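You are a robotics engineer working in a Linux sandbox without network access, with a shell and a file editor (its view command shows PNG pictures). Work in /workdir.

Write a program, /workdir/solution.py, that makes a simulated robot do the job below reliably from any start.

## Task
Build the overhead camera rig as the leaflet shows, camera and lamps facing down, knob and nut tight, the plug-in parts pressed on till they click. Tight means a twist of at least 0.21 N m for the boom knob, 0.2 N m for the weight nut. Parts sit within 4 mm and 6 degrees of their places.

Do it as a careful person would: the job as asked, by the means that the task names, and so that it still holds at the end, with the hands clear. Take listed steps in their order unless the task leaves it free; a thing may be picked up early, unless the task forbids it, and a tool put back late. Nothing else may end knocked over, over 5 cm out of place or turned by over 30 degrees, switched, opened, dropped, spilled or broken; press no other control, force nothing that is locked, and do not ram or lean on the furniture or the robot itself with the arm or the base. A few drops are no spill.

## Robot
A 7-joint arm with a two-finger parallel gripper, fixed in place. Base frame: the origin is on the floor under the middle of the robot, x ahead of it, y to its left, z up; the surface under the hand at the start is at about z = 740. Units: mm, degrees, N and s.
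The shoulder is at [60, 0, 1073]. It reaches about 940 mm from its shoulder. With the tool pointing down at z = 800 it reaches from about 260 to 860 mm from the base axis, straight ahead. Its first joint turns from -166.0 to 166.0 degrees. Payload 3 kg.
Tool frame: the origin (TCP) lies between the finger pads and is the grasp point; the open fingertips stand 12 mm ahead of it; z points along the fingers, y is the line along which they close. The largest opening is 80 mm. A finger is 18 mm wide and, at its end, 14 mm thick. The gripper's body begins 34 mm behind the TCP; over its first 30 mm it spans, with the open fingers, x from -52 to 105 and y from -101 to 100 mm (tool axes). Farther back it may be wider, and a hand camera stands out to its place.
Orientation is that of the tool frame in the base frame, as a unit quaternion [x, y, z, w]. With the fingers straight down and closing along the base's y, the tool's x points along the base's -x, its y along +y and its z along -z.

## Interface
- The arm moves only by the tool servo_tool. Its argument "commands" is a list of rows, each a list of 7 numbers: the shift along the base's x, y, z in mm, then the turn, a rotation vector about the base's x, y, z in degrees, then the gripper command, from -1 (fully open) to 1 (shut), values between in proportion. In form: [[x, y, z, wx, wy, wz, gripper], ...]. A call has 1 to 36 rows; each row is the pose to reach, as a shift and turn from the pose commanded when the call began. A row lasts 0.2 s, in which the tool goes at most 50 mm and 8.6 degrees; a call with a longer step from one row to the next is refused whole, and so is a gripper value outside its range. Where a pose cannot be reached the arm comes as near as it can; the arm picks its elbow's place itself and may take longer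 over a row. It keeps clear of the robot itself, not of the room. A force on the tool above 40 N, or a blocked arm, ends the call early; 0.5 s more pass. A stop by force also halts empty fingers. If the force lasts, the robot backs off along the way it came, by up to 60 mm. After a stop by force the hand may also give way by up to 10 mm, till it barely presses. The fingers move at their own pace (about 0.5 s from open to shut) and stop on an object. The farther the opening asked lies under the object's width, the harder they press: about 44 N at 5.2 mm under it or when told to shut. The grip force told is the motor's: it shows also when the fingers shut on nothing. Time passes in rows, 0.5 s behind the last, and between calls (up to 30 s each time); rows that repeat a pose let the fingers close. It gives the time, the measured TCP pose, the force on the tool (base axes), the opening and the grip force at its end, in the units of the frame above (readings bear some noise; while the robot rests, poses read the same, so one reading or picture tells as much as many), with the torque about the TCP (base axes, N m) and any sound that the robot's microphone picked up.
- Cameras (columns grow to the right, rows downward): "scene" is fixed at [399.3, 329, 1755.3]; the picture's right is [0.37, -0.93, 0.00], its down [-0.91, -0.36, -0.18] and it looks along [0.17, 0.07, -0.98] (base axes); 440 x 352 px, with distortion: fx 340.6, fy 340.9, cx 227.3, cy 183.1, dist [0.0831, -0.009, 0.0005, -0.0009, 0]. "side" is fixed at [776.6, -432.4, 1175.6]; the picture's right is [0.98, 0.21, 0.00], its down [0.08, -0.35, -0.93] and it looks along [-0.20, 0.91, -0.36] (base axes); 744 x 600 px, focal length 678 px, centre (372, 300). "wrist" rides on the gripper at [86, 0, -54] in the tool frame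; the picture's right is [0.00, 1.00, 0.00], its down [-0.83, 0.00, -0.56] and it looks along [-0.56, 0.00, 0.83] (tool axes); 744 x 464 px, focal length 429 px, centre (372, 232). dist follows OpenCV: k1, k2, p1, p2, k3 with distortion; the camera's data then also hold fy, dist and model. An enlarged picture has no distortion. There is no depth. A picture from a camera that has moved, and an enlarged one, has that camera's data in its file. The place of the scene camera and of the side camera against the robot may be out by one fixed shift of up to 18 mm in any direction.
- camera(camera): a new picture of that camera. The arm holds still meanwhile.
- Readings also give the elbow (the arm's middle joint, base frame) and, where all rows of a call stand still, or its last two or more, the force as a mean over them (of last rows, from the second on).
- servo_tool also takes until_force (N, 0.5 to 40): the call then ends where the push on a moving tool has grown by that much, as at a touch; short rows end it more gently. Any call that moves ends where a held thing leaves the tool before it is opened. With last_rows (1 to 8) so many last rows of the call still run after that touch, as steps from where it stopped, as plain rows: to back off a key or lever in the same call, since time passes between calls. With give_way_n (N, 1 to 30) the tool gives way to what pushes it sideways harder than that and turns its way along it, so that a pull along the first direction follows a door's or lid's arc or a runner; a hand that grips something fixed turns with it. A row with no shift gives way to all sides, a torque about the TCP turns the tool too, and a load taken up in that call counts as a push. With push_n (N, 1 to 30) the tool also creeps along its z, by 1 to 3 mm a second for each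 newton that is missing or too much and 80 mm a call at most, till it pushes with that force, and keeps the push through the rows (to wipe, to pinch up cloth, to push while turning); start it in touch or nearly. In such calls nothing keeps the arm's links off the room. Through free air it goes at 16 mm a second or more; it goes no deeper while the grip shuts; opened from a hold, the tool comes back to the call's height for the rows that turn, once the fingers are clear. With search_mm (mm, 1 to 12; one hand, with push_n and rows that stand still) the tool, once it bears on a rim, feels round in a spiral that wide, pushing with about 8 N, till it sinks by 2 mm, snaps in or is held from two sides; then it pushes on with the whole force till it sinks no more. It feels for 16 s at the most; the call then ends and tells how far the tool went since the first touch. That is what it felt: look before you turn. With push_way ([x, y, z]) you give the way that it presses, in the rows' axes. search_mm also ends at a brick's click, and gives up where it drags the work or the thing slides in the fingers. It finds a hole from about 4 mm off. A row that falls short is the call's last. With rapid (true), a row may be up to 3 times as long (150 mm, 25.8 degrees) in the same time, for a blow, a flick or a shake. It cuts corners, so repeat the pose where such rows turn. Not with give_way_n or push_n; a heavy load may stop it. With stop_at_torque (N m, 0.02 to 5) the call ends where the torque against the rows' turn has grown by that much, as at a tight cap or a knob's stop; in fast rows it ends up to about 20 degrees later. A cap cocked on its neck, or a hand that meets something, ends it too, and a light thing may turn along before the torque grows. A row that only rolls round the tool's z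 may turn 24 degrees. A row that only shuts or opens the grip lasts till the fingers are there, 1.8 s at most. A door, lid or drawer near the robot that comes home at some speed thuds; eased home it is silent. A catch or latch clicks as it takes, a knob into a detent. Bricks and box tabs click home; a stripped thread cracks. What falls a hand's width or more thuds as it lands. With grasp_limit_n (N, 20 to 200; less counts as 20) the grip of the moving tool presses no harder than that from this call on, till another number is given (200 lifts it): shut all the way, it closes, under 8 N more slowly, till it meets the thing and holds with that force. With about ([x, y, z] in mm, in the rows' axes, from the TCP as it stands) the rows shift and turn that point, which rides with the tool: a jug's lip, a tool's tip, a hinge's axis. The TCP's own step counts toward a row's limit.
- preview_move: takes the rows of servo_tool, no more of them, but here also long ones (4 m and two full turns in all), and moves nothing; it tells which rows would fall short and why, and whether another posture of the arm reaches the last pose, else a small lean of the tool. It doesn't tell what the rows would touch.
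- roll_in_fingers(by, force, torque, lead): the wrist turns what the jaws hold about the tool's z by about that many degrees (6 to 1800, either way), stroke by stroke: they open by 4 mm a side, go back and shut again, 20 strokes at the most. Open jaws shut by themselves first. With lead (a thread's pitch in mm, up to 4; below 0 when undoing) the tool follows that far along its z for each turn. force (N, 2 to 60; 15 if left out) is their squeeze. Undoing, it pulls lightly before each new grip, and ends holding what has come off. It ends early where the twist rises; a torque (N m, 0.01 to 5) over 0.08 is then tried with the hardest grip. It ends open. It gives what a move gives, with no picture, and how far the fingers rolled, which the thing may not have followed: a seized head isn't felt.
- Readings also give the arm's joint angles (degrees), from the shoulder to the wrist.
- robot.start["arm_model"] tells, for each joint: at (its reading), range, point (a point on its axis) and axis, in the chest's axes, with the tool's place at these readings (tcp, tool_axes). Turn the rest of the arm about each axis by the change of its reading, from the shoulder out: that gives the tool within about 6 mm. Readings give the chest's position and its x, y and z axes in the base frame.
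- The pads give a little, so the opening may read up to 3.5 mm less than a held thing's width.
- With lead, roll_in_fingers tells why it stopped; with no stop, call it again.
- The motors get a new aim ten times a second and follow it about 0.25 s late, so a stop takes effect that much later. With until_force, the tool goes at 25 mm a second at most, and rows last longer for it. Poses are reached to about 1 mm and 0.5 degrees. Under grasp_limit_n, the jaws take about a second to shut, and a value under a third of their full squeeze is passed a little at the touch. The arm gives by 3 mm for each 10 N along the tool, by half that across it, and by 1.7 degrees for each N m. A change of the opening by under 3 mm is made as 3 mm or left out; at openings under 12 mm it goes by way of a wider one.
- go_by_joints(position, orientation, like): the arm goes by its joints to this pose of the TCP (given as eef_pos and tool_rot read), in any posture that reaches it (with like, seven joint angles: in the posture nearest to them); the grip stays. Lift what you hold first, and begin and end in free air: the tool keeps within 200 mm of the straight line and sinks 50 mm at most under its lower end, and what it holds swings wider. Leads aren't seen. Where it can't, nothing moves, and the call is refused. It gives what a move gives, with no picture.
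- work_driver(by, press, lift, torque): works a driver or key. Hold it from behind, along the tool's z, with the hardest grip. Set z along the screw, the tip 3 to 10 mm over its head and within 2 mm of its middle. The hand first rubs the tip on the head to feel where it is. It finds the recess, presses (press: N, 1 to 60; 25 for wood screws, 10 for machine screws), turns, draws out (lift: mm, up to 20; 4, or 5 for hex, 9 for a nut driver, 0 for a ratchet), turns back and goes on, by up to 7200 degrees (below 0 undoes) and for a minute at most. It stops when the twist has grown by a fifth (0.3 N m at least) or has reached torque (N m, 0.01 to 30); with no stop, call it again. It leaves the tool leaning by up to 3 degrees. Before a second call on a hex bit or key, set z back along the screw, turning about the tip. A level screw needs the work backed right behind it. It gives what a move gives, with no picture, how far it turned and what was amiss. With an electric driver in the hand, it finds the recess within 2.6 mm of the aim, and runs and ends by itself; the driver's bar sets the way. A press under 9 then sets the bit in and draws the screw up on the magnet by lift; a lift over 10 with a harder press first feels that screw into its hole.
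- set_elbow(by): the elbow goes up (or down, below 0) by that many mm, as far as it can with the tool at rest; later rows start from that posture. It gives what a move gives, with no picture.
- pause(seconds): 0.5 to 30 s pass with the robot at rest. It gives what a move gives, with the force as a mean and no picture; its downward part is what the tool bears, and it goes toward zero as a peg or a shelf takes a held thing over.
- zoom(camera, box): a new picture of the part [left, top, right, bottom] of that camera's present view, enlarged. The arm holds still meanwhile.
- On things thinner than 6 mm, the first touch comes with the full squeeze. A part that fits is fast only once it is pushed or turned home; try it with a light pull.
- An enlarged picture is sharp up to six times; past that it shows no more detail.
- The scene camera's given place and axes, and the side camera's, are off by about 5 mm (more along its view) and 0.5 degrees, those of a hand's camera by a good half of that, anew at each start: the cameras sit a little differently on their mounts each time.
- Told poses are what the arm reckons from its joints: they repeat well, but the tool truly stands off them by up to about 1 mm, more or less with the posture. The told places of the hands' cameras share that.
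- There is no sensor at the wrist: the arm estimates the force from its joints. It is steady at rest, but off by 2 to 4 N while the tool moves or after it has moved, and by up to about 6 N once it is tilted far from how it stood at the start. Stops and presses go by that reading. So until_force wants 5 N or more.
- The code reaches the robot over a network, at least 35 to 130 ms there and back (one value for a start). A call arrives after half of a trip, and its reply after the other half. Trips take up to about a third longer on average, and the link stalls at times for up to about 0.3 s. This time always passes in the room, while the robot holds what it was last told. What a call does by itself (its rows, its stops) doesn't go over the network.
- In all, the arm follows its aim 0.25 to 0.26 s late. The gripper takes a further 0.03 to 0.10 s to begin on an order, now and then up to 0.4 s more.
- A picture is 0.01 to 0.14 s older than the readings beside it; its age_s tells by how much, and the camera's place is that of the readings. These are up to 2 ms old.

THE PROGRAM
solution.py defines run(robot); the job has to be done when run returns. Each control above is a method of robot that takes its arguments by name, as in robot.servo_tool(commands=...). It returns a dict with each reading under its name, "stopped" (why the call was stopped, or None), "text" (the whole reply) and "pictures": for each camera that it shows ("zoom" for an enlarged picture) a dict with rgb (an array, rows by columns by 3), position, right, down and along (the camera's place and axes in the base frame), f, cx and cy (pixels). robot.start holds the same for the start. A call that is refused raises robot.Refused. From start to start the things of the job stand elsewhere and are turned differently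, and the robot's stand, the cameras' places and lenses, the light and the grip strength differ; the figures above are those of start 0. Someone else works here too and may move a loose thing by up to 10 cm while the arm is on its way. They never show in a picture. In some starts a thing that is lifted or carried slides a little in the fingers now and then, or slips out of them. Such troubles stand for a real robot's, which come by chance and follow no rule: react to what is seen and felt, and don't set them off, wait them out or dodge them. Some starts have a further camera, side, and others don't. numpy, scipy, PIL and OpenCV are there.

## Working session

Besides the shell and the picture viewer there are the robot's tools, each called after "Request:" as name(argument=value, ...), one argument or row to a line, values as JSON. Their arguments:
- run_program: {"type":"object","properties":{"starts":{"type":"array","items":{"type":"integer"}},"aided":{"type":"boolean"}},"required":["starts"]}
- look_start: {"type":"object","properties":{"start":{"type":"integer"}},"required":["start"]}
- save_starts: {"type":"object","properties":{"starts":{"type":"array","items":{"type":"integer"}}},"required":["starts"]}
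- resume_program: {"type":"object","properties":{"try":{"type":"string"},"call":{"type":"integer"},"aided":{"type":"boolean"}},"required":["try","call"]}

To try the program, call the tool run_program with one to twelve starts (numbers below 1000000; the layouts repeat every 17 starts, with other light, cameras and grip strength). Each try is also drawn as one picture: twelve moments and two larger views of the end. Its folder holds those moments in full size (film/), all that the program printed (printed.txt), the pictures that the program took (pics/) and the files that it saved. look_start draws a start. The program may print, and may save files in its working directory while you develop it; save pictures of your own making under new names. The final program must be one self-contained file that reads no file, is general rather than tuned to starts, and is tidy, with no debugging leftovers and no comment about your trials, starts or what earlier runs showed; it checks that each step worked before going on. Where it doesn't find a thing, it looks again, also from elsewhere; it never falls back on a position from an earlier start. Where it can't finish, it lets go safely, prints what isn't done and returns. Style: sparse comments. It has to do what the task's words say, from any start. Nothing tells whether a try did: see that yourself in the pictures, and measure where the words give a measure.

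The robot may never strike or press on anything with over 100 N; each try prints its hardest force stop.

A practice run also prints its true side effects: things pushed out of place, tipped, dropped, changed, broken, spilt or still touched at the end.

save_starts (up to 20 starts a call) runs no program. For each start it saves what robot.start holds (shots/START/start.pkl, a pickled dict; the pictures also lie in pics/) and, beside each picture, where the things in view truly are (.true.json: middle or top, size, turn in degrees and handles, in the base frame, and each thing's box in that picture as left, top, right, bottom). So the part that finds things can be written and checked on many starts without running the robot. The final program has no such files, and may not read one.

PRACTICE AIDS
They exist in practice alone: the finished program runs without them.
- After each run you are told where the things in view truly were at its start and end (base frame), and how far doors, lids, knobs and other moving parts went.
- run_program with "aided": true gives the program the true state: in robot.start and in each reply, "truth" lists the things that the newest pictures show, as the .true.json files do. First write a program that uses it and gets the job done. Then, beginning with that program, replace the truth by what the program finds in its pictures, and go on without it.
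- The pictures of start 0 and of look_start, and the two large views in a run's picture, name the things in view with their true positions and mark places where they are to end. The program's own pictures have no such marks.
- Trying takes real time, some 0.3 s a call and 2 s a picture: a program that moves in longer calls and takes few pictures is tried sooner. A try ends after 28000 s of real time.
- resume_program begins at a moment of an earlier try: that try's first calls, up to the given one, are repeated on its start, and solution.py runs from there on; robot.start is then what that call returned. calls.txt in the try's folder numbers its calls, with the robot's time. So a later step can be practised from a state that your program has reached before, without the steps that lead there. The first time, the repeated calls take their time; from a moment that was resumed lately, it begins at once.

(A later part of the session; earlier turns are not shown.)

Request:
run_program(
  starts=[228,229,230,231,232,233,234,235,236,237,238,239],
)

```text
start 228: the program ran to its end; ended at 1573 s after 790 calls; force stops 0; side effects: none; picture: runs/049_start228/film.png
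truly, at the start (base frame, mm): rig base middle [588.0, 286.0, 761.0], turned 51.0 degrees; boom arm middle [810.0, 354.0, 768.0], turned -47.0 degrees; counterweight middle [418.0, 192.0, 745.0], turned 39.0 degrees; counterweight middle [483.0, 384.0, 745.0], turned 114.0 degrees; counterweight middle [671.0, 472.0, 745.0], turned 4.0 degrees; small camera middle [845.0, 37.0, 761.0], turned -11.0 degrees; puck lamp middle [417.0, 558.0, 755.0], turned -48.0 degrees; puck lamp middle [394.0, 490.0, 755.0], turned -163.0 degrees; thick pole middle [583.0, 539.0, 753.0], turned -164.0 degrees; thin pole middle [474.0, 587.0, 796.0], turned -76.0 degrees; boom knob middle [926.0, 167.0, 749.0], turned 86.0 degrees; weight nut middle [324.0, 358.0, 748.0], turned -71.0 degrees; camera battery middle [800.0, 162.0, 749.0], turned -172.0 degrees; plug-in microphone middle [607.0, 111.0, 750.0], turned -90.0 degrees; foam windshield middle [647.0, 194.0, 755.0], turned -68.0 degrees
truly, at the end (base frame, mm): rig base middle [588.0, 286.0, 761.0], turned 51.0 degrees; boom arm middle [562.0, 254.0, 953.0], turned -129.0 degrees; counterweight middle [633.0, 340.0, 954.0], turned 104.0 degrees; counterweight middle [632.0, 340.0, 944.0], turned 91.0 degrees; counterweight middle [633.0, 341.0, 964.0], turned -36.0 degrees; small camera middle [504.0, 182.0, 939.0], turned -129.0 degrees; puck lamp middle [455.0, 220.0, 938.0], turned -87.0 degrees; puck lamp middle [552.0, 142.0, 938.0], turned -172.0 degrees; thick pole middle [588.0, 286.0, 813.0], turned -39.0 degrees; thin pole middle [588.0, 286.0, 902.0], turned 141.0 degrees; boom knob middle [588.0, 286.0, 954.0], turned -150.0 degrees; weight nut middle [632.0, 341.0, 978.0], turned -15.0 degrees; camera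 battery middle [504.0, 182.0, 965.0], turned -129.0 degrees; plug-in microphone middle [549.0, 238.0, 963.0], turned 26.0 degrees; foam windshield middle [549.0, 238.0, 984.0], turned -32.0 degrees
The rig is built.

start 229: the program ran to its end; ended at 2290 s after 1207 calls; force stops 0; side effects: none; picture: runs/049_start229/film.png
truly, at the start (base frame, mm): rig base middle [292.0, -610.0, 761.0], turned -135.0 degrees; boom arm middle [296.0, -801.0, 768.0], turned -134.0 degrees; counterweight middle [414.0, -491.0, 745.0], turned -156.0 degrees; counterweight middle [503.0, -648.0, 745.0], turned -9.0 degrees; counterweight middle [250.0, -417.0, 745.0], turned -41.0 degrees; small camera middle [90.0, -653.0, 761.0], turned 148.0 degrees; puck lamp middle [531.0, -424.0, 755.0], turned 161.0 degrees; puck lamp middle [524.0, -556.0, 755.0], turned 19.0 degrees; thick pole middle [473.0, -703.0, 753.0], turned -152.0 degrees; thin pole middle [593.0, -470.0, 796.0], turned -105.0 degrees; boom knob middle [149.0, -715.0, 749.0], turned -127.0 degrees; weight nut middle [632.0, -576.0, 748.0], turned -29.0 degrees; camera battery middle [91.0, -780.0, 749.0], turned -145.0 degrees; plug-in microphone middle [219.0, -687.0, 750.0], turned -28.0 degrees; foam windshield middle [-9.0, -753.0, 755.0], turned 117.0 degrees; corn cob round middle [-57.0, -900.0, 759.0], turned -135.0 degrees
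truly, at the end (base frame, mm): rig base middle [291.0, -609.0, 761.0], turned -138.0 degrees; boom arm middle [319.0, -640.0, 953.0], turned -48.0 degrees; counterweight middle [245.0, -557.0, 944.0], turned -159.0 degrees; counterweight middle [244.0, -558.0, 964.0], turned 17.0 degrees; counterweight middle [244.0, -557.0, 954.0], turned -133.0 degrees; small camera middle [382.0, -710.0, 938.0], turned 132.0 degrees; puck lamp middle [335.0, -751.0, 938.0], turned -82.0 degrees; puck lamp middle [427.0, -668.0, 938.0], turned 166.0 degrees; thick pole middle [291.0, -609.0, 813.0], turned -47.0 degrees; thin pole middle [291.0, -609.0, 902.0], turned -138.0 degrees; boom knob middle [291.0, -609.0, 954.0], turned 110.0 degrees; weight nut middle [244.0, -557.0, 978.0], turned -32.0 degrees; camera battery middle [382.0, -710.0, 965.0], turned -48.0 degrees; plug-in microphone middle [333.0, -655.0, 963.0], turned -179.0 degrees; foam windshield middle [333.0, -655.0, 984.0], turned -37.0 degrees
The rig is built.

start 230: the program ran to its end; ended at 1638 s after 812 calls; force stops 0; side effects: none; picture: runs/049_start230/film.png
truly, at the start (base frame, mm): rig base middle [861.0, -19.0, 761.0], turned 91.0 degrees; boom arm middle [848.0, -234.0, 768.0], turned -86.0 degrees; counterweight middle [649.0, 11.0, 745.0], turned -132.0 degrees; counterweight middle [672.0, -106.0, 745.0], turned -178.0 degrees; counterweight middle [541.0, 93.0, 745.0], turned -21.0 degrees; small camera middle [626.0, -204.0, 761.0], turned -98.0 degrees; puck lamp middle [655.0, 144.0, 755.0], turned 130.0 degrees; puck lamp middle [521.0, -187.0, 755.0], turned 13.0 degrees; thick pole middle [747.0, 133.0, 753.0], turned -93.0 degrees; thin pole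 middle [810.0, 82.0, 796.0], turned -100.0 degrees; boom knob middle [626.0, -442.0, 749.0], turned -34.0 degrees; weight nut middle [871.0, 147.0, 748.0], turned -90.0 degrees; camera battery middle [558.0, -320.0, 749.0], turned -78.0 degrees; plug-in microphone middle [738.0, -508.0, 750.0], turned 92.0 degrees; foam windshield middle [683.0, -305.0, 755.0], turned 43.0 degrees
truly, at the end (base frame, mm): rig base middle [455.0, -509.0, 761.0], turned -165.0 degrees; boom arm middle [414.0, -520.0, 953.0], turned -165.0 degrees; counterweight middle [523.0, -490.0, 954.0], turned -35.0 degrees; counterweight middle [522.0, -491.0, 944.0], turned -178.0 degrees; counterweight middle [522.0, -490.0, 964.0], turned -53.0 degrees; small camera middle [325.0, -543.0, 938.0], turned 15.0 degrees; puck lamp middle [308.0, -484.0, 938.0], turned -110.0 degrees; puck lamp middle [341.0, -603.0, 938.0], turned 3.0 degrees; thick pole middle [455.0, -509.0, 813.0], turned -165.0 degrees; thin pole middle [455.0, -509.0, 902.0], turned -165.0 degrees; boom knob middle [455.0, -509.0, 954.0], turned -30.0 degrees; weight nut middle [522.0, -491.0, 978.0], turned 24.0 degrees; camera battery middle [325.0, -543.0, 965.0], turned 15.0 degrees; plug-in microphone middle [395.0, -525.0, 963.0], turned -98.0 degrees; foam windshield middle [395.0, -525.0, 984.0], turned -94.0 degrees
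The rig is built.

start 231: the program ran to its end; ended at 1696 s after 811 calls; force stops 0; side effects: none; picture: runs/049_start231/film.png
truly, at the start (base frame, mm): rig base middle [648.0, -225.0, 761.0], turned -93.0 degrees; boom arm middle [612.0, -396.0, 768.0], turned 178.0 degrees; counterweight middle [635.0, 36.0, 745.0], turned 35.0 degrees; counterweight middle [618.0, -48.0, 745.0], turned 162.0 degrees; counterweight middle [829.0, -366.0, 745.0], turned 8.0 degrees; small camera middle [533.0, -101.0, 761.0], turned -4.0 degrees; puck lamp middle [778.0, 65.0, 755.0], turned 2.0 degrees; puck lamp middle [790.0, -139.0, 755.0], turned -42.0 degrees; thick pole middle [719.0, -61.0, 753.0], turned 171.0 degrees; thin pole middle [833.0, -19.0, 796.0], turned -67.0 degrees; boom knob middle [700.0, -568.0, 749.0], turned 141.0 degrees; weight nut middle [540.0, -5.0, 748.0], turned 138.0 degrees; camera battery middle [517.0, -165.0, 749.0], turned 37.0 degrees; plug-in microphone middle [775.0, -442.0, 750.0], turned 46.0 degrees; foam windshield middle [567.0, -522.0, 755.0], turned -4.0 degrees
truly, at the end (base frame, mm): rig base middle [647.0, -225.0, 761.0], turned -92.0 degrees; boom arm middle [644.0, -267.0, 953.0], turned -93.0 degrees; counterweight middle [650.0, -154.0, 954.0], turned -54.0 degrees; counterweight middle [650.0, -155.0, 944.0], turned 69.0 degrees; counterweight middle [650.0, -155.0, 964.0], turned -116.0 degrees; small camera middle [639.0, -359.0, 938.0], turned 87.0 degrees; puck lamp middle [577.0, -356.0, 938.0], turned 14.0 degrees; puck lamp middle [701.0, -363.0, 938.0], turned 60.0 degrees; thick pole middle [647.0, -225.0, 813.0], turned -92.0 degrees; thin pole middle [647.0, -225.0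, 902.0], turned 177.0 degrees; boom knob middle [647.0, -225.0, 954.0], turned -43.0 degrees; weight nut middle [650.0, -155.0, 978.0], turned 19.0 degrees; camera battery middle [639.0, -359.0, 965.0], turned 87.0 degrees; plug-in microphone middle [643.0, -287.0, 963.0], turned -152.0 degrees; foam windshield middle [643.0, -287.0, 984.0], turned -128.0 degrees
The rig is built.

start 232: the program ran to its end; ended at 1452 s after 733 calls; force stops 0; side effects: none; picture: runs/049_start232/film.png
truly, at the start (base frame, mm): rig base middle [608.0, -197.0, 761.0], turned -87.0 degrees; boom arm middle [758.0, -302.0, 768.0], turned -90.0 degrees; counterweight middle [477.0, -319.0, 745.0], turned 139.0 degrees; counterweight middle [556.0, -38.0, 745.0], turned -2.0 degrees; counterweight middle [469.0, -147.0, 745.0], turned -127.0 degrees; small camera middle [697.0, -33.0, 761.0], turned 178.0 degrees; puck lamp middle [789.0, 31.0, 755.0], turned -71.0 degrees; puck lamp middle [404.0, -58.0, 755.0], turned 105.0 degrees; thick pole middle [632.0, 49.0, 753.0], turned 145.0 degrees; thin pole middle [761.0, 137.0, 796.0], turned -125.0 degrees; boom knob middle [609.0, -366.0, 749.0], turned 52.0 degrees; weight nut middle [675.0, 156.0, 748.0], turned -27.0 degrees; camera battery middle [684.0, -534.0, 749.0], turned -13.0 degrees; plug-in microphone middle [619.0, -474.0, 750.0], turned -87.0 degrees; foam windshield middle [568.0, -483.0, 755.0], turned -95.0 degrees
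truly, at the end (base frame, mm): rig base middle [608.0, -197.0, 761.0], turned -87.0 degrees; boom arm middle [650.0, -195.0, 953.0], turned 3.0 degrees; counterweight middle [537.0, -200.0, 964.0], turned 51.0 degrees; counterweight middle [538.0, -200.0, 954.0], turned -45.0 degrees; counterweight middle [538.0, -201.0, 944.0], turned 142.0 degrees; small camera middle [742.0, -190.0, 938.0], turned 3.0 degrees; puck lamp middle [745.0, -252.0, 938.0], turned -144.0 degrees; puck lamp middle [739.0, -128.0, 938.0], turned 48.0 degrees; thick pole middle [608.0, -197.0, 813.0], turned -87.0 degrees; thin pole middle [608.0, -197.0, 902.0], turned 3.0 degrees; boom knob middle [608.0, -197.0, 954.0], turned -108.0 degrees; weight nut middle [538.0, -200.0, 978.0], turned -138.0 degrees; camera battery middle [742.0, -190.0, 965.0], turned 3.0 degrees; plug-in microphone middle [670.0, -194.0, 963.0], turned -77.0 degrees; foam windshield middle [670.0, -194.0, 984.0], turned -94.0 degrees
The rig is built.

start 233: the program ran to its end; ended at 1791 s after 941 calls; force stops 0; side effects: none; picture: runs/049_start233/film.png
truly, at the start (base frame, mm): rig base middle [545.0, 402.0, 761.0], turned -42.0 degrees; boom arm middle [717.0, 449.0, 768.0], turned -48.0 degrees; counterweight middle [397.0, 354.0, 745.0], turned 98.0 degrees; counterweight middle [485.0, 235.0, 745.0], turned 22.0 degrees; counterweight middle [589.0, 249.0, 745.0], turned 17.0 degrees; small camera middle [726.0, 123.0, 761.0], turned 164.0 degrees; puck lamp middle [377.0, 611.0, 755.0], turned -160.0 degrees; puck lamp middle [433.0, 792.0, 755.0], turned -70.0 degrees; thick pole middle [522.0, 666.0, 753.0], turned 46.0 degrees; thin pole middle [369.0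, 693.0, 796.0], turned -35.0 degrees; boom knob middle [614.0, 603.0, 749.0], turned 98.0 degrees; weight nut middle [650.0, 279.0, 748.0], turned -79.0 degrees; camera battery middle [498.0, 548.0, 749.0], turned 134.0 degrees; plug-in microphone middle [396.0, 194.0, 750.0], turned 13.0 degrees; foam windshield middle [629.0, 202.0, 755.0], turned 176.0 degrees
truly, at the end (base frame, mm): rig base middle [545.0, 402.0, 761.0], turned -42.0 degrees; boom arm middle [573.0, 433.0, 953.0], turned 47.0 degrees; counterweight middle [497.0, 351.0, 944.0], turned 150.0 degrees; counterweight middle [497.0, 351.0, 964.0], turned 8.0 degrees; counterweight middle [497.0, 351.0, 954.0], turned 34.0 degrees; small camera middle [636.0, 502.0, 938.0], turned -133.0 degrees; puck lamp middle [590.0, 543.0, 938.0], turned -8.0 degrees; puck lamp middle [681.0, 459.0, 938.0], turned -8.0 degrees; thick pole middle [545.0, 402.0, 813.0], turned -42.0 degrees; thin pole middle [545.0, 402.0, 902.0], turned -132.0 degrees; boom knob middle [545.0, 402.0, 954.0], turned 178.0 degrees; weight nut middle [497.0, 351.0, 978.0], turned -27.0 degrees; camera battery middle [636.0, 502.0, 965.0], turned 48.0 degrees; plug-in microphone middle [587.0, 448.0, 963.0], turned -48.0 degrees; foam windshield middle [587.0, 448.0, 984.0], turned 141.0 degrees
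The rig is built.

start 234: the program ran to its end; ended at 1417 s after 760 calls; force stops 0; side effects: none; picture: runs/049_start234/film.png
truly, at the start (base frame, mm): rig base middle [638.0, -225.0, 761.0], turned -90.0 degrees; boom arm middle [758.0, -352.0, 768.0], turned -90.0 degrees; counterweight middle [757.0, -169.0, 745.0], turned -93.0 degrees; counterweight middle [819.0, 18.0, 745.0], turned -26.0 degrees; counterweight middle [451.0, 68.0, 745.0], turned -113.0 degrees; small camera middle [465.0, -254.0, 761.0], turned 164.0 degrees; puck lamp middle [690.0, -87.0, 755.0], turned -112.0 degrees; puck lamp middle [433.0, -174.0, 755.0], turned -28.0 degrees; thick pole middle [675.0, 41.0, 753.0], turned 135.0 degrees; thin pole middle [756.0, 44.0, 796.0], turned -92.0 degrees; boom knob middle [561.0, -356.0, 749.0], turned 12.0 degrees; weight nut middle [594.0, -93.0, 748.0], turned 121.0 degrees; camera battery middle [544.0, -92.0, 749.0], turned 101.0 degrees; plug-in microphone middle [703.0, -593.0, 750.0], turned 135.0 degrees; foam windshield middle [491.0, -179.0, 755.0], turned 172.0 degrees
truly, at the end (base frame, mm): rig base middle [638.0, -225.0, 761.0], turned -90.0 degrees; boom arm middle [680.0, -225.0, 953.0], turned -1.0 degrees; counterweight middle [568.0, -223.0, 944.0], turned 136.0 degrees; counterweight middle [568.0, -223.0, 954.0], turned -113.0 degrees; counterweight middle [568.0, -223.0, 964.0], turned -115.0 degrees; small camera middle [772.0, -227.0, 938.0], turned 179.0 degrees; puck lamp middle [773.0, -165.0, 938.0], turned -144.0 degrees; puck lamp middle [771.0, -289.0, 938.0], turned 122.0 degrees; thick pole middle [638.0, -225.0, 813.0], turned -91.0 degrees; thin pole middle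 [638.0, -225.0, 902.0], turned 89.0 degrees; boom knob middle [638.0, -225.0, 954.0], turned -25.0 degrees; weight nut middle [568.0, -223.0, 978.0], turned 20.0 degrees; camera battery middle [772.0, -227.0, 965.0], turned 179.0 degrees; plug-in microphone middle [700.0, -226.0, 963.0], turned -91.0 degrees; foam windshield middle [700.0, -226.0, 984.0], turned 111.0 degrees
The rig is built.

start 235: the program ran to its end; ended at 1505 s after 775 calls; force stops 0; side effects: none; picture: runs/049_start235/film.png
truly, at the start (base frame, mm): rig base middle [576.0, -210.0, 761.0], turned -13.0 degrees; boom arm middle [758.0, -302.0, 768.0], turned -90.0 degrees; counterweight middle [788.0, -110.0, 745.0], turned 155.0 degrees; counterweight middle [440.0, 68.0, 745.0], turned 30.0 degrees; counterweight middle [425.0, -68.0, 745.0], turned 165.0 degrees; small camera middle [538.0, -71.0, 761.0], turned 13.0 degrees; puck lamp middle [696.0, -111.0, 755.0], turned 5.0 degrees; puck lamp middle [583.0, 36.0, 755.0], turned 71.0 degrees; thick pole middle [853.0, 103.0, 753.0], turned 140.0 degrees; thin pole middle [652.0, 59.0, 796.0], turned -128.0 degrees; boom knob middle [638.0, -498.0, 749.0], turned -38.0 degrees; weight nut middle [826.0, -31.0, 748.0], turned -7.0 degrees; camera battery middle [478.0, -413.0, 749.0], turned 47.0 degrees; plug-in microphone middle [559.0, -418.0, 750.0], turned 163.0 degrees; foam windshield middle [809.0, -467.0, 755.0], turned 105.0 degrees
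truly, at the end (base frame, mm): rig base middle [632.0, -216.0, 761.0], turned -14.0 degrees; boom arm middle [591.0, -206.0, 953.0], turned 166.0 degrees; counterweight middle [699.0, -234.0, 944.0], turned -24.0 degrees; counterweight middle [700.0, -234.0, 964.0], turned -15.0 degrees; counterweight middle [700.0, -234.0, 954.0], turned -60.0 degrees; small camera middle [500.0, -183.0, 938.0], turned -14.0 degrees; puck lamp middle [486.0, -243.0, 938.0], turned 155.0 degrees; puck lamp middle [516.0, -124.0, 938.0], turned 177.0 degrees; thick pole middle [632.0, -216.0, 813.0], turned -104.0 degrees; thin pole middle [632.0, -216.0, 902.0], turned -104.0 degrees; boom knob middle [632.0, -216.0, 954.0], turned -28.0 degrees; weight nut middle [700.0, -234.0, 978.0], turned -105.0 degrees; camera battery middle [500.0, -183.0, 965.0], turned -14.0 degrees; plug-in microphone middle [572.0, -201.0, 963.0], turned -104.0 degrees; foam windshield middle [572.0, -201.0, 984.0], turned -55.0 degrees
The rig is built.

start 236: the program ran to its end; ended at 1445 s after 722 calls; force stops 0; side effects: none; picture: runs/049_start236/film.png
truly, at the start (base frame, mm): rig base middle [638.0, -75.0, 761.0], turned -90.0 degrees; boom arm middle [758.0, -202.0, 768.0], turned -90.0 degrees; counterweight middle [567.0, 40.0, 745.0], turned 58.0 degrees; counterweight middle [490.0, 60.0, 745.0], turned -79.0 degrees; counterweight middle [790.0, 50.0, 745.0], turned -165.0 degrees; small camera middle [451.0, -163.0, 761.0], turned -74.0 degrees; puck lamp middle [604.0, 132.0, 755.0], turned -33.0 degrees; puck lamp middle [738.0, 147.0, 755.0], turned -34.0 degrees; thick pole middle [702.0, 24.0, 753.0], turned 131.0 degrees; thin pole middle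 [687.0, 248.0, 796.0], turned -92.0 degrees; boom knob middle [690.0, -420.0, 749.0], turned 9.0 degrees; weight nut middle [533.0, -145.0, 748.0], turned 105.0 degrees; camera battery middle [476.0, -31.0, 749.0], turned 53.0 degrees; plug-in microphone middle [586.0, -257.0, 750.0], turned -34.0 degrees; foam windshield middle [792.0, -361.0, 755.0], turned -7.0 degrees
truly, at the end (base frame, mm): rig base middle [638.0, -75.0, 761.0], turned -90.0 degrees; boom arm middle [680.0, -75.0, 953.0], turned 0.0 degrees; counterweight middle [568.0, -74.0, 944.0], turned -153.0 degrees; counterweight middle [568.0, -75.0, 964.0], turned -35.0 degrees; counterweight middle [568.0, -75.0, 954.0], turned 104.0 degrees; small camera middle [772.0, -75.0, 938.0], turned 180.0 degrees; puck lamp middle [773.0, -14.0, 938.0], turned 12.0 degrees; puck lamp middle [772.0, -138.0, 938.0], turned 116.0 degrees; thick pole middle [638.0, -75.0, 813.0], turned -90.0 degrees; thin pole middle [638.0, -75.0, 902.0], turned -90.0 degrees; boom knob middle [638.0, -75.0, 954.0], turned -6.0 degrees; weight nut middle [568.0, -75.0, 978.0], turned -41.0 degrees; camera battery middle [773.0, -75.0, 965.0], turned 180.0 degrees; plug-in microphone middle [700.0, -75.0, 963.0], turned -77.0 degrees; foam windshield middle [700.0, -75.0, 984.0], turned 8.0 degrees
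The rig is built.

start 237: the program ran to its end; ended at 2020 s after 907 calls; force stops 0; side effects: none; picture: runs/049_start237/film.png
truly, at the start (base frame, mm): rig base middle [575.0, 398.0, 761.0], turned -45.0 degrees; boom arm middle [746.0, 410.0, 768.0], turned -45.0 degrees; counterweight middle [262.0, 340.0, 745.0], turned 138.0 degrees; counterweight middle [560.0, 530.0, 745.0], turned -44.0 degrees; counterweight middle [382.0, 476.0, 745.0], turned -179.0 degrees; small camera middle [515.0, 281.0, 761.0], turned 43.0 degrees; puck lamp middle [440.0, 668.0, 755.0], turned 176.0 degrees; puck lamp middle [345.0, 541.0, 755.0], turned 87.0 degrees; thick pole middle [617.0, 618.0, 753.0], turned 3.0 degrees; thin pole middle [490.0, 601.0, 796.0], turned -75.0 degrees; boom knob middle [582.0, 252.0, 749.0], turned -178.0 degrees; weight nut middle [457.0, 558.0, 748.0], turned -5.0 degrees; camera battery middle [563.0, 108.0, 749.0], turned -125.0 degrees; plug-in microphone middle [648.0, 263.0, 750.0], turned 152.0 degrees; foam windshield middle [745.0, 126.0, 755.0], turned -129.0 degrees
truly, at the end (base frame, mm): rig base middle [575.0, 398.0, 761.0], turned -46.0 degrees; boom arm middle [605.0, 427.0, 953.0], turned 44.0 degrees; counterweight middle [523.0, 349.0, 964.0], turned 120.0 degrees; counterweight middle [524.0, 350.0, 944.0], turned 31.0 degrees; counterweight middle [524.0, 349.0, 954.0], turned 30.0 degrees; small camera middle [673.0, 492.0, 938.0], turned -137.0 degrees; puck lamp middle [716.0, 447.0, 938.0], turned 115.0 degrees; puck lamp middle [630.0, 535.0, 938.0], turned -125.0 degrees; thick pole middle [575.0, 398.0, 813.0], turned -46.0 degrees; thin pole middle [575.0, 398.0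, 902.0], turned -46.0 degrees; boom knob middle [575.0, 398.0, 954.0], turned 21.0 degrees; weight nut middle [524.0, 350.0, 978.0], turned 90.0 degrees; camera battery middle [673.0, 492.0, 965.0], turned -137.0 degrees; plug-in microphone middle [758.0, 546.0, 750.0], turned -107.0 degrees; foam windshield middle [763.0, 76.0, 755.0], turned -178.0 degrees
Stopped: the hand can't get at the microphone.
Not done: microphone, windshield

start 238: the program ran to its end; ended at 1520 s after 828 calls; force stops 0; side effects: none; picture: runs/049_start238/film.png
truly, at the start (base frame, mm): rig base middle [610.0, 363.0, 761.0], turned -45.0 degrees; boom arm middle [815.0, 332.0, 768.0], turned -47.0 degrees; counterweight middle [401.0, 604.0, 745.0], turned -43.0 degrees; counterweight middle [596.0, 619.0, 745.0], turned -94.0 degrees; counterweight middle [702.0, 201.0, 745.0], turned -93.0 degrees; small camera middle [683.0, 458.0, 761.0], turned 56.0 degrees; puck lamp middle [410.0, 464.0, 755.0], turned -26.0 degrees; puck lamp middle [442.0, 530.0, 755.0], turned -100.0 degrees; thick pole middle [555.0, 556.0, 753.0], turned 142.0 degrees; thin pole middle [516.0, 488.0, 796.0], turned -12.0 degrees; boom knob middle [803.0, 169.0, 749.0], turned 68.0 degrees; weight nut middle [399.0, 327.0, 748.0], turned -81.0 degrees; camera battery middle [493.0, 228.0, 749.0], turned -137.0 degrees; plug-in microphone middle [474.0, 290.0, 750.0], turned -137.0 degrees; foam windshield middle [612.0, 190.0, 755.0], turned -76.0 degrees
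truly, at the end (base frame, mm): rig base middle [611.0, 362.0, 761.0], turned -44.0 degrees; boom arm middle [639.0, 392.0, 953.0], turned 46.0 degrees; counterweight middle [562.0, 312.0, 964.0], turned -78.0 degrees; counterweight middle [562.0, 311.0, 954.0], turned -78.0 degrees; counterweight middle [562.0, 312.0, 944.0], turned -77.0 degrees; small camera middle [704.0, 459.0, 938.0], turned -135.0 degrees; puck lamp middle [659.0, 502.0, 938.0], turned 126.0 degrees; puck lamp middle [748.0, 417.0, 938.0], turned 20.0 degrees; thick pole middle [611.0, 362.0, 813.0], turned -43.0 degrees; thin pole middle [611.0, 362.0, 902.0], turned 136.0 degrees; boom knob middle [611.0, 362.0, 954.0], turned -129.0 degrees; weight nut middle [562.0, 311.0, 978.0], turned 34.0 degrees; camera battery middle [704.0, 459.0, 965.0], turned -134.0 degrees; plug-in microphone middle [653.0, 407.0, 963.0], turned -33.0 degrees; foam windshield middle [653.0, 407.0, 984.0], turned -110.0 degrees
The rig is built.

start 239: the program ran to its end; ended at 1970 s after 927 calls; force stops 0; side effects: none; picture: runs/049_start239/film.png
truly, at the start (base frame, mm): rig base middle [646.0, 520.0, 761.0], turned 152.0 degrees; boom arm middle [822.0, 324.0, 768.0], turned -44.0 degrees; counterweight middle [432.0, 587.0, 745.0], turned -31.0 degrees; counterweight middle [448.0, 473.0, 745.0], turned -50.0 degrees; counterweight middle [374.0, 450.0, 745.0], turned -141.0 degrees; small camera middle [502.0, 247.0, 761.0], turned -83.0 degrees; puck lamp middle [382.0, 543.0, 755.0], turned -32.0 degrees; puck lamp middle [582.0, 647.0, 755.0], turned 13.0 degrees; thick pole middle [348.0, 351.0, 753.0], turned -34.0 degrees; thin pole middle [499.0, 565.0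, 796.0], turned -51.0 degrees; boom knob middle [762.0, 174.0, 749.0], turned 107.0 degrees; weight nut middle [687.0, 184.0, 748.0], turned -127.0 degrees; camera battery middle [535.0, 333.0, 749.0], turned 133.0 degrees; plug-in microphone middle [659.0, 63.0, 750.0], turned -88.0 degrees; foam windshield middle [797.0, 131.0, 755.0], turned -125.0 degrees
truly, at the end (base frame, mm): rig base middle [709.0, -71.0, 761.0], turned 0.0 degrees; boom arm middle [709.0, -30.0, 953.0], turned 90.0 degrees; counterweight middle [709.0, -141.0, 964.0], turned 136.0 degrees; counterweight middle [709.0, -142.0, 944.0], turned -49.0 degrees; counterweight middle [710.0, -141.0, 954.0], turned -172.0 degrees; small camera middle [709.0, 63.0, 938.0], turned -90.0 degrees; puck lamp middle [646.0, 64.0, 938.0], turned 148.0 degrees; puck lamp middle [771.0, 63.0, 938.0], turned 118.0 degrees; thick pole middle [709.0, -71.0, 813.0], turned -89.0 degrees; thin pole middle [709.0, -71.0, 902.0], turned 1.0 degrees; boom knob middle [709.0, -71.0, 954.0], turned 140.0 degrees; weight nut middle [710.0, -141.0, 978.0], turned 24.0 degrees; camera battery middle [709.0, 63.0, 965.0], turned 91.0 degrees; plug-in microphone middle [709.0, -9.0, 963.0], turned -48.0 degrees; foam windshield middle [709.0, -9.0, 984.0], turned 119.0 degrees
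The rig is built.
```

```bash
cd /workdir && cmp solution.py final_v4.py && echo same; cat /tmp/ev.py; cat /tmp/ev3.py; ls runs | grep 049; cat runs/049_start237/printed.txt
```

```text
same
import json,glob,sys,numpy as np,cv2
from PIL import Image
M=np.c_[[0,1,0],[-.83,0,-.56],[-.56,0,.83]]
rows=[]
for d in sorted(glob.glob('/workdir/runs/044_*')):
    ev=[]
    for f in sorted(glob.glob(d+'/pics/*_wrist.json'),key=lambda f:int(f.split('/')[-1].split('_')[0])):
        j=json.load(open(f)); R=np.c_[j['right'],j['down'],j['along']]@M.T
        ev.append((int(f.split('/')[-1].split('_')[0]),np.array(j['position'])-R@[86,0,-54],R[:,2],f))
    grips=[]
    for a,b,c in zip(ev,ev[1:],ev[2:]):
        d1,d2=np.linalg.norm(a[1]-b[1]),np.linalg.norm(b[1]-c[1])
        if 24<d1<36 and 24<d2<36 and np.linalg.norm(a[1]-c[1])>54 and c[1][2]<a[1][2]-25: grips.append(c)
    print(d[-3:],len(grips),' '.join(f"{g[0]}:({g[1][0]:.0f},{g[1][1]:.0f},{g[1][2]:.0f})" for g in grips))
    ims=[]
    for g in grips:
        im=cv2.resize(np.array(Image.open(g[3][:-4]+'png').convert('RGB'))[150:400,247:497],(80,80),interpolation=cv2.INTER_AREA); ims.append(im)
    lab=np.zeros((80,50,3),np.uint8); cv2.putText(lab,d[-3:],(2,45),0,0.6,(255,255,0),2)
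    rows.append(np.hstack([lab]+ims+[np.zeros((80,80,3),np.uint8)]*(20-len(ims))))
Image.fromarray(np.vstack(rows)).save('/tmp/m.png')
import json,glob,sys,numpy as np,cv2
from PIL import Image
M=np.c_[[0,1,0],[-.83,0,-.56],[-.56,0,.83]]
run=sys.argv[1]; Q=[tuple(map(int,a.split(':'))) for a in sys.argv[2:]]
rows=[]
for s,n in Q:
    d=f'/workdir/runs/{run}_start{s}'; ev=[]
    for f in sorted(glob.glob(d+'/pics/*_wrist.json'),key=lambda f:int(f.split('/')[-1].split('_')[0])):
        j=json.load(open(f)); R=np.c_[j['right'],j['down'],j['along']]@M.T
        ev.append((int(f.split('/')[-1].split('_')[0]),np.array(j['position'])-R@[86,0,-54],f))
    seq=[e for e in ev if e[0]>=n][:7]
    print(s,' '.join(f"{g[0]}:({g[1][0]:.0f},{g[1][1]:.0f},{g[1][2]:.0f})" for g in seq))
    ims=[cv2.resize(np.array(Image.open(g[2][:-4]+'png').convert('RGB')),(240,150),interpolation=cv2.INTER_AREA) for g in seq]
    for im,g in zip(ims,seq): cv2.putText(im,f'{s}:{g[0]}',(2,16),0,0.5,(255,255,0),1)
    ims+=[ims[0]*0]*(7-len(ims)); rows.append(np.hstack(ims))
Image.fromarray(np.vstack(rows)).save('/tmp/m.png')
049_start228
049_start229
049_start230
049_start231
049_start232
049_start233
049_start234
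049_start235
049_start236
049_start237
049_start238
049_start239
Stopped: the hand can't get at the microphone.
Not done: microphone, windshield
```

View /workdir/runs/049_start237/film.png

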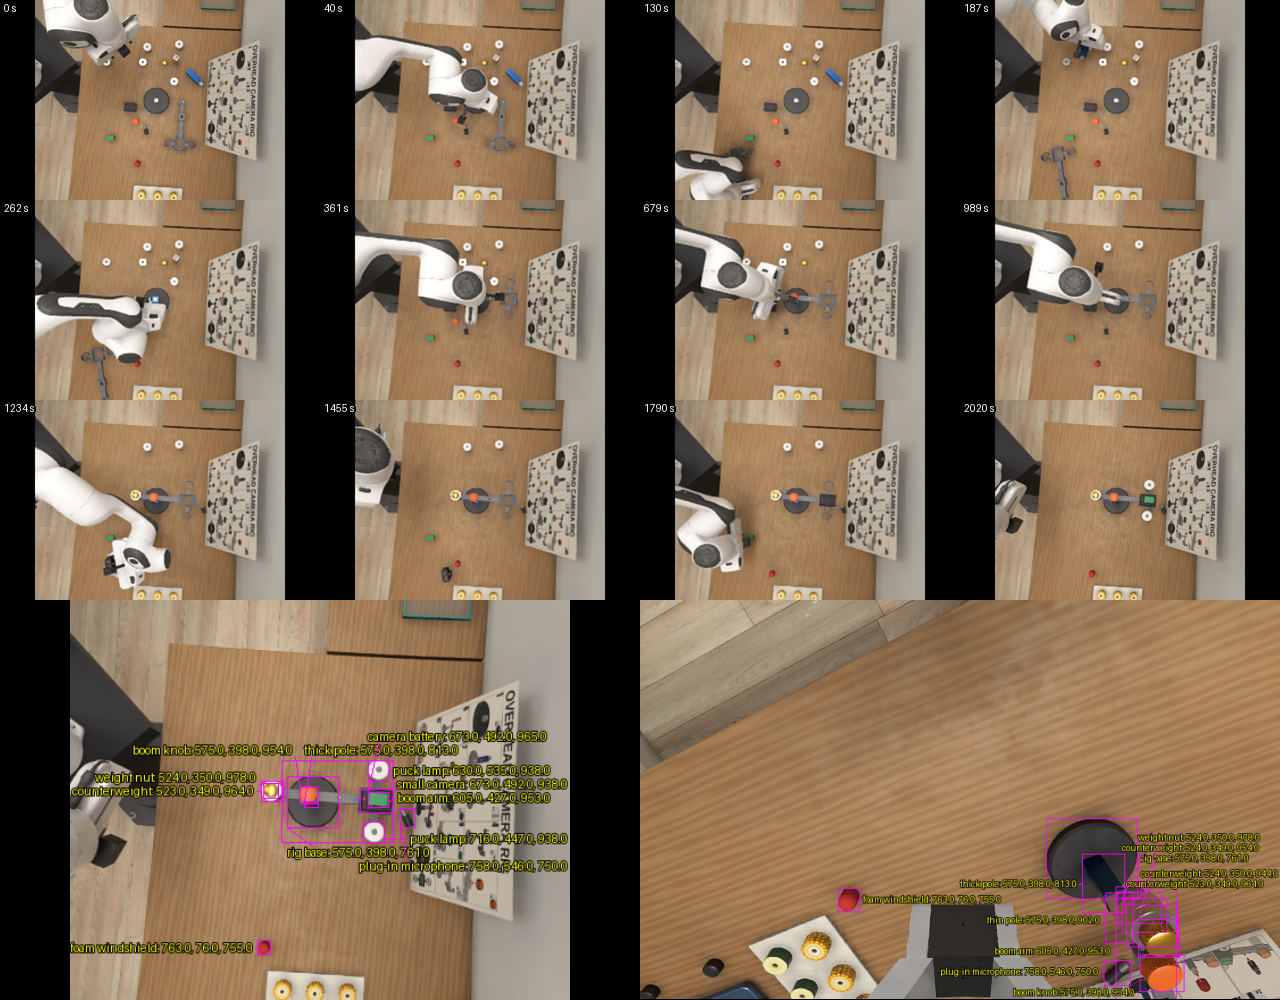

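```bash
cd /workdir && ls runs/049_start237 runs/049_start237/film; wc -l runs/049_start237/calls.txt; tail -n 90 runs/049_start237/calls.txt | cut -c1-200; ls runs/049_start237/pics | grep png | tail -n 70 | tr '\n' ' '
```

```text
runs/049_start237:
calls.txt
film
film.png
pics
printed.txt
solution.py

runs/049_start237/film:
00_0s.png
01_40s.png
02_130s.png
03_187s.png
04_262s.png
05_361s.png
06_679s.png
07_989s.png
08_1234s.png
09_1455s.png
10_1790s.png
11_2020s.png
907 runs/049_start237/calls.txt
818 1862.0 s servo_tool
819 1862.1 s camera
820 1864.8 s servo_tool
821 1866.0 s servo_tool
822 1867.2 s servo_tool
823 1868.4 s servo_tool
824 1869.8 s servo_tool
825 1869.9 s camera
826 1871.6 s servo_tool
827 1871.7 s camera
828 1873.9 s servo_tool
829 1880.3 s servo_tool
830 1881.7 s go_by_joints
831 1881.8 s camera
832 1883.3 s servo_tool
833 1883.4 s camera
834 1885.2 s servo_tool
835 1885.3 s camera
836 1886.6 s servo_tool
837 1887.8 s servo_tool
838 1889.0 s servo_tool
839 1893.0 s servo_tool
840 1894.2 s servo_tool
841 1895.4 s servo_tool
842 1896.6 s servo_tool
843 1897.8 s servo_tool
844 1899.0 s servo_tool
845 1900.2 s servo_tool
846 1901.6 s servo_tool
847 1903.8 s servo_tool
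848 1903.9 s camera
849 1905.4 s servo_tool
850 1905.5 s camera
851 1907.0 s servo_tool
852 1907.1 s camera
853 1913.0 s servo_tool
854 1914.2 s go_by_joints
855 1915.4 s servo_tool
856 1915.5 s camera
857 1918.2 s servo_tool
858 1919.3 s servo_tool
859 1920.6 s servo_tool
860 1921.8 s servo_tool
861 1921.9 s camera
862 1924.5 s servo_tool
863 1925.7 s servo_tool
864 1926.9 s servo_tool
865 1928.1 s servo_tool
866 1929.7 s servo_tool
867 1929.8 s camera
868 1931.5 s servo_tool
869 1931.6 s camera
870 1933.9 s servo_tool
871 1937.1 s servo_tool
872 1938.5 s go_by_joints
873 1940.0 s servo_tool
874 1940.0 s camera
875 1941.7 s servo_tool
876 1941.8 s camera
877 1943.7 s servo_tool
878 1943.8 s camera
879 1945.1 s servo_tool
880 1946.3 s servo_tool
881 1947.5 s servo_tool
882 1951.5 s servo_tool
883 1952.7 s servo_tool
884 1953.9 s servo_tool
885 1955.1 s servo_tool
886 1956.3 s servo_tool
887 1957.5 s servo_tool
888 1958.7 s servo_tool
889 1960.6 s servo_tool
890 1963.0 s servo_tool
891 1963.1 s camera
892 1964.6 s servo_tool
893 1964.7 s camera
894 1966.4 s servo_tool
895 1966.5 s camera
896 1973.2 s servo_tool
897 1975.4 s servo_tool
898 1976.7 s go_by_joints
899 1976.8 s camera
900 1981.1 s servo_tool
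901 1982.3 s go_by_joints
902 1982.4 s camera
903 2013.8 s servo_tool
904 2016.0 s servo_tool
905 2018.4 s servo_tool
906 2019.6 s go_by_joints
907 2019.7 s camera
684_wrist.png 688_wrist.png 690_wrist.png 692_wrist.png 695_wrist.png 701_wrist.png 704_wrist.png 706_wrist.png 708_wrist.png 711_wrist.png 714_wrist.png 716_wrist.png 719_wrist.png 724_wrist.png 729_wrist.png 735_wrist.png 737_wrist.png 745_wrist.png 748_wrist.png 751_wrist.png 754_wrist.png 757_wrist.png 760_wrist.png 764_wrist.png 767_wrist.png 770_wrist.png 773_wrist.png 777_wrist.png 782_wrist.png 788_wrist.png 790_wrist.png 794_wrist.png 796_wrist.png 800_wrist.png 813_wrist.png 815_wrist.png 817_wrist.png 824_wrist.png 829_wrist.png 835_wrist.png 837_wrist.png 840_wrist.png 842_wrist.png 844_wrist.png 864_wrist.png 866_wrist.png 868_wrist.png 871_wrist.png 876_wrist.png 882_wrist.png 884_wrist.png 888_wrist.png 890_wrist.png 893_wrist.png 906_wrist.png 908_wrist.png 910_wrist.png 914_wrist.png 919_wrist.png 925_wrist.png 927_wrist.png 932_wrist.png 934_wrist.png 936_wrist.png 949_wrist.png 951_wrist.png 953_wrist.png 957_wrist.png 960_wrist.png 966_wrist.png 
```

```bash
cd /workdir && sed -i 's/044_/049_/; s/(20-len/(24-len/' /tmp/ev.py && python3 /tmp/ev.py
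```

```text
228 16 92:(753,360,756) 128:(921,166,757) 161:(583,540,758) 217:(473,588,825) 269:(658,-109,757) 312:(397,393,761) 373:(484,386,757) 423:(415,192,757) 471:(670,473,758) 508:(324,358,757) 567:(844,38,783) 616:(799,162,761) 670:(398,488,769) 718:(416,558,769) 766:(606,109,758) 812:(648,194,759)
229 28 58:(503,-647,755) 98:(328,-767,758) 185:(435,-604,757) 217:(133,-552,815) 264:(592,-469,823) 312:(32,-507,756) 355:(147,-714,761) 418:(414,-490,754) 461:(250,-417,754) 505:(374,-372,755) 547:(630,-576,757) 574:(394,-391,761) 612:(429,-459,758) 658:(399,-372,759) 701:(406,-360,759) 743:(410,-353,758) 785:(396,-352,758) 831:(395,-370,760) 874:(393,-392,761) 936:(89,-652,783) 964:(370,-712,994) 970:(374,-711,964) 1014:(90,-780,761) 1063:(524,-556,769) 1102:(532,-425,772) 1148:(216,-690,757) 1175:(14,-590,757) 1219:(-10,-753,755)
230 18 56:(810,83,824) 89:(858,-18,777) 129:(744,117,757) 178:(535,-52,825) 228:(844,-187,758) 273:(625,-442,761) 336:(671,-106,755) 381:(648,12,755) 429:(541,93,754) 473:(869,147,757) 499:(655,10,761) 533:(707,-167,762) 595:(625,-203,780) 636:(558,-320,761) 683:(520,-187,770) 732:(655,143,770) 783:(737,-501,758) 830:(683,-305,756)
231 17 61:(830,-366,759) 93:(773,-440,759) 124:(703,-58,758) 172:(832,-19,823) 222:(655,-397,757) 270:(695,-565,757) 300:(459,-267,760) 372:(617,-48,754) 435:(623,-26,755) 482:(399,-488,755) 523:(540,-3,756) 584:(531,-100,782) 631:(517,-164,760) 679:(791,-137,773) 729:(777,65,770) 777:(381,-366,758) 826:(566,-521,758)
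232 15 59:(619,58,759) 112:(761,137,826) 161:(758,-261,757) 210:(609,-368,761) 274:(469,-149,755) 322:(557,-39,755) 366:(477,-322,758) 410:(676,156,762) 476:(698,-34,782) 520:(689,-536,763) 569:(406,-58,774) 615:(790,31,771) 660:(619,-467,757) 689:(455,-422,759) 736:(569,-484,756)
233 20 57:(511,656,758) 96:(260,481,758) 145:(369,694,825) 190:(689,480,756) 236:(609,604,757) 264:(317,483,761) 321:(397,355,754) 369:(589,250,754) 415:(486,235,754) 461:(650,280,761) 522:(726,123,783) 555:(751,289,782) 601:(498,550,762) 638:(478,527,761) 729:(646,495,977) 778:(324,470,764) 832:(377,612,770) 876:(431,790,772) 921:(400,195,759) 965:(629,203,756)
234 16 60:(757,-170,755) 102:(663,52,757) 154:(755,43,824) 202:(758,-311,757) 250:(561,-356,761) 313:(436,-406,755) 349:(440,-408,754) 392:(819,18,755) 436:(450,67,754) 479:(593,-94,762) 539:(465,-254,779) 583:(543,-93,760) 634:(689,-87,770) 676:(432,-174,769) 723:(700,-591,758) 772:(491,-179,757)
235 15 58:(808,-468,763) 99:(842,113,758) 172:(652,58,824) 225:(757,-261,757) 266:(637,-499,761) 330:(787,-110,758) 376:(425,-68,753) 422:(440,67,754) 466:(826,-33,761) 533:(538,-73,780) 579:(478,-414,760) 645:(696,-112,769) 696:(584,35,769) 747:(555,-418,758) 791:(394,-501,756)
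236 15 60:(693,34,758) 114:(688,248,824) 161:(759,-165,756) 204:(690,-422,761) 263:(568,39,756) 308:(790,50,757) 348:(491,59,755) 398:(532,-146,757) 450:(471,-315,757) 511:(452,-165,780) 553:(476,-33,765) 600:(605,130,769) 642:(739,145,769) 689:(640,-298,758) 734:(793,-362,758)
237 17 57:(715,439,756) 96:(600,618,758) 132:(290,433,757) 179:(487,601,824) 224:(698,-56,755) 265:(581,252,760) 329:(557,531,757) 373:(381,476,755) 417:(260,339,754) 458:(456,557,756) 519:(513,281,781) 593:(650,304,770) 735:(737,44,770) 788:(771,116,785) 835:(558,104,761) 882:(343,541,769) 925:(437,666,772)
238 16 51:(767,384,762) 85:(683,458,763) 118:(549,560,758) 211:(517,488,824) 300:(701,33,756) 344:(803,168,761) 403:(702,200,754) 446:(595,619,757) 484:(401,604,755) 524:(399,327,757) 585:(265,434,778) 632:(493,227,762) 682:(411,464,770) 727:(443,531,772) 776:(471,287,758) 844:(614,190,756)
239 19 55:(646,520,777) 98:(660,73,755) 130:(361,342,758) 182:(500,565,824) 220:(687,377,756) 277:(396,339,757) 333:(771,376,762) 407:(720,147,757) 439:(398,337,760) 503:(447,473,754) 548:(375,451,754) 587:(432,587,754) 635:(687,184,761) 719:(502,248,782) 763:(536,333,761) 813:(383,542,769) 858:(581,646,772) 903:(598,262,758) 950:(798,132,759)Traceback (most recent call last):
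  File "/tmp/ev.py", line 20, in <module>
    Image.fromarray(np.vstack(rows)).save('/tmp/m.png')
                    ~~~~~~~~~^^^^^^
    return _nx.concatenate(arrs, 0, dtype=dtype, casting=casting)
           ~~~~~~~~~~~~~~~^^^^^^^^^^^^^^^^^^^^^^^^^^^^^^^^^^^^^^^
ValueError: all the input array dimensions except for the concatenation axis must match exactly, but along dimension 1, the array at index 0 has size 1970 and the array at index 1 has size 2290
```

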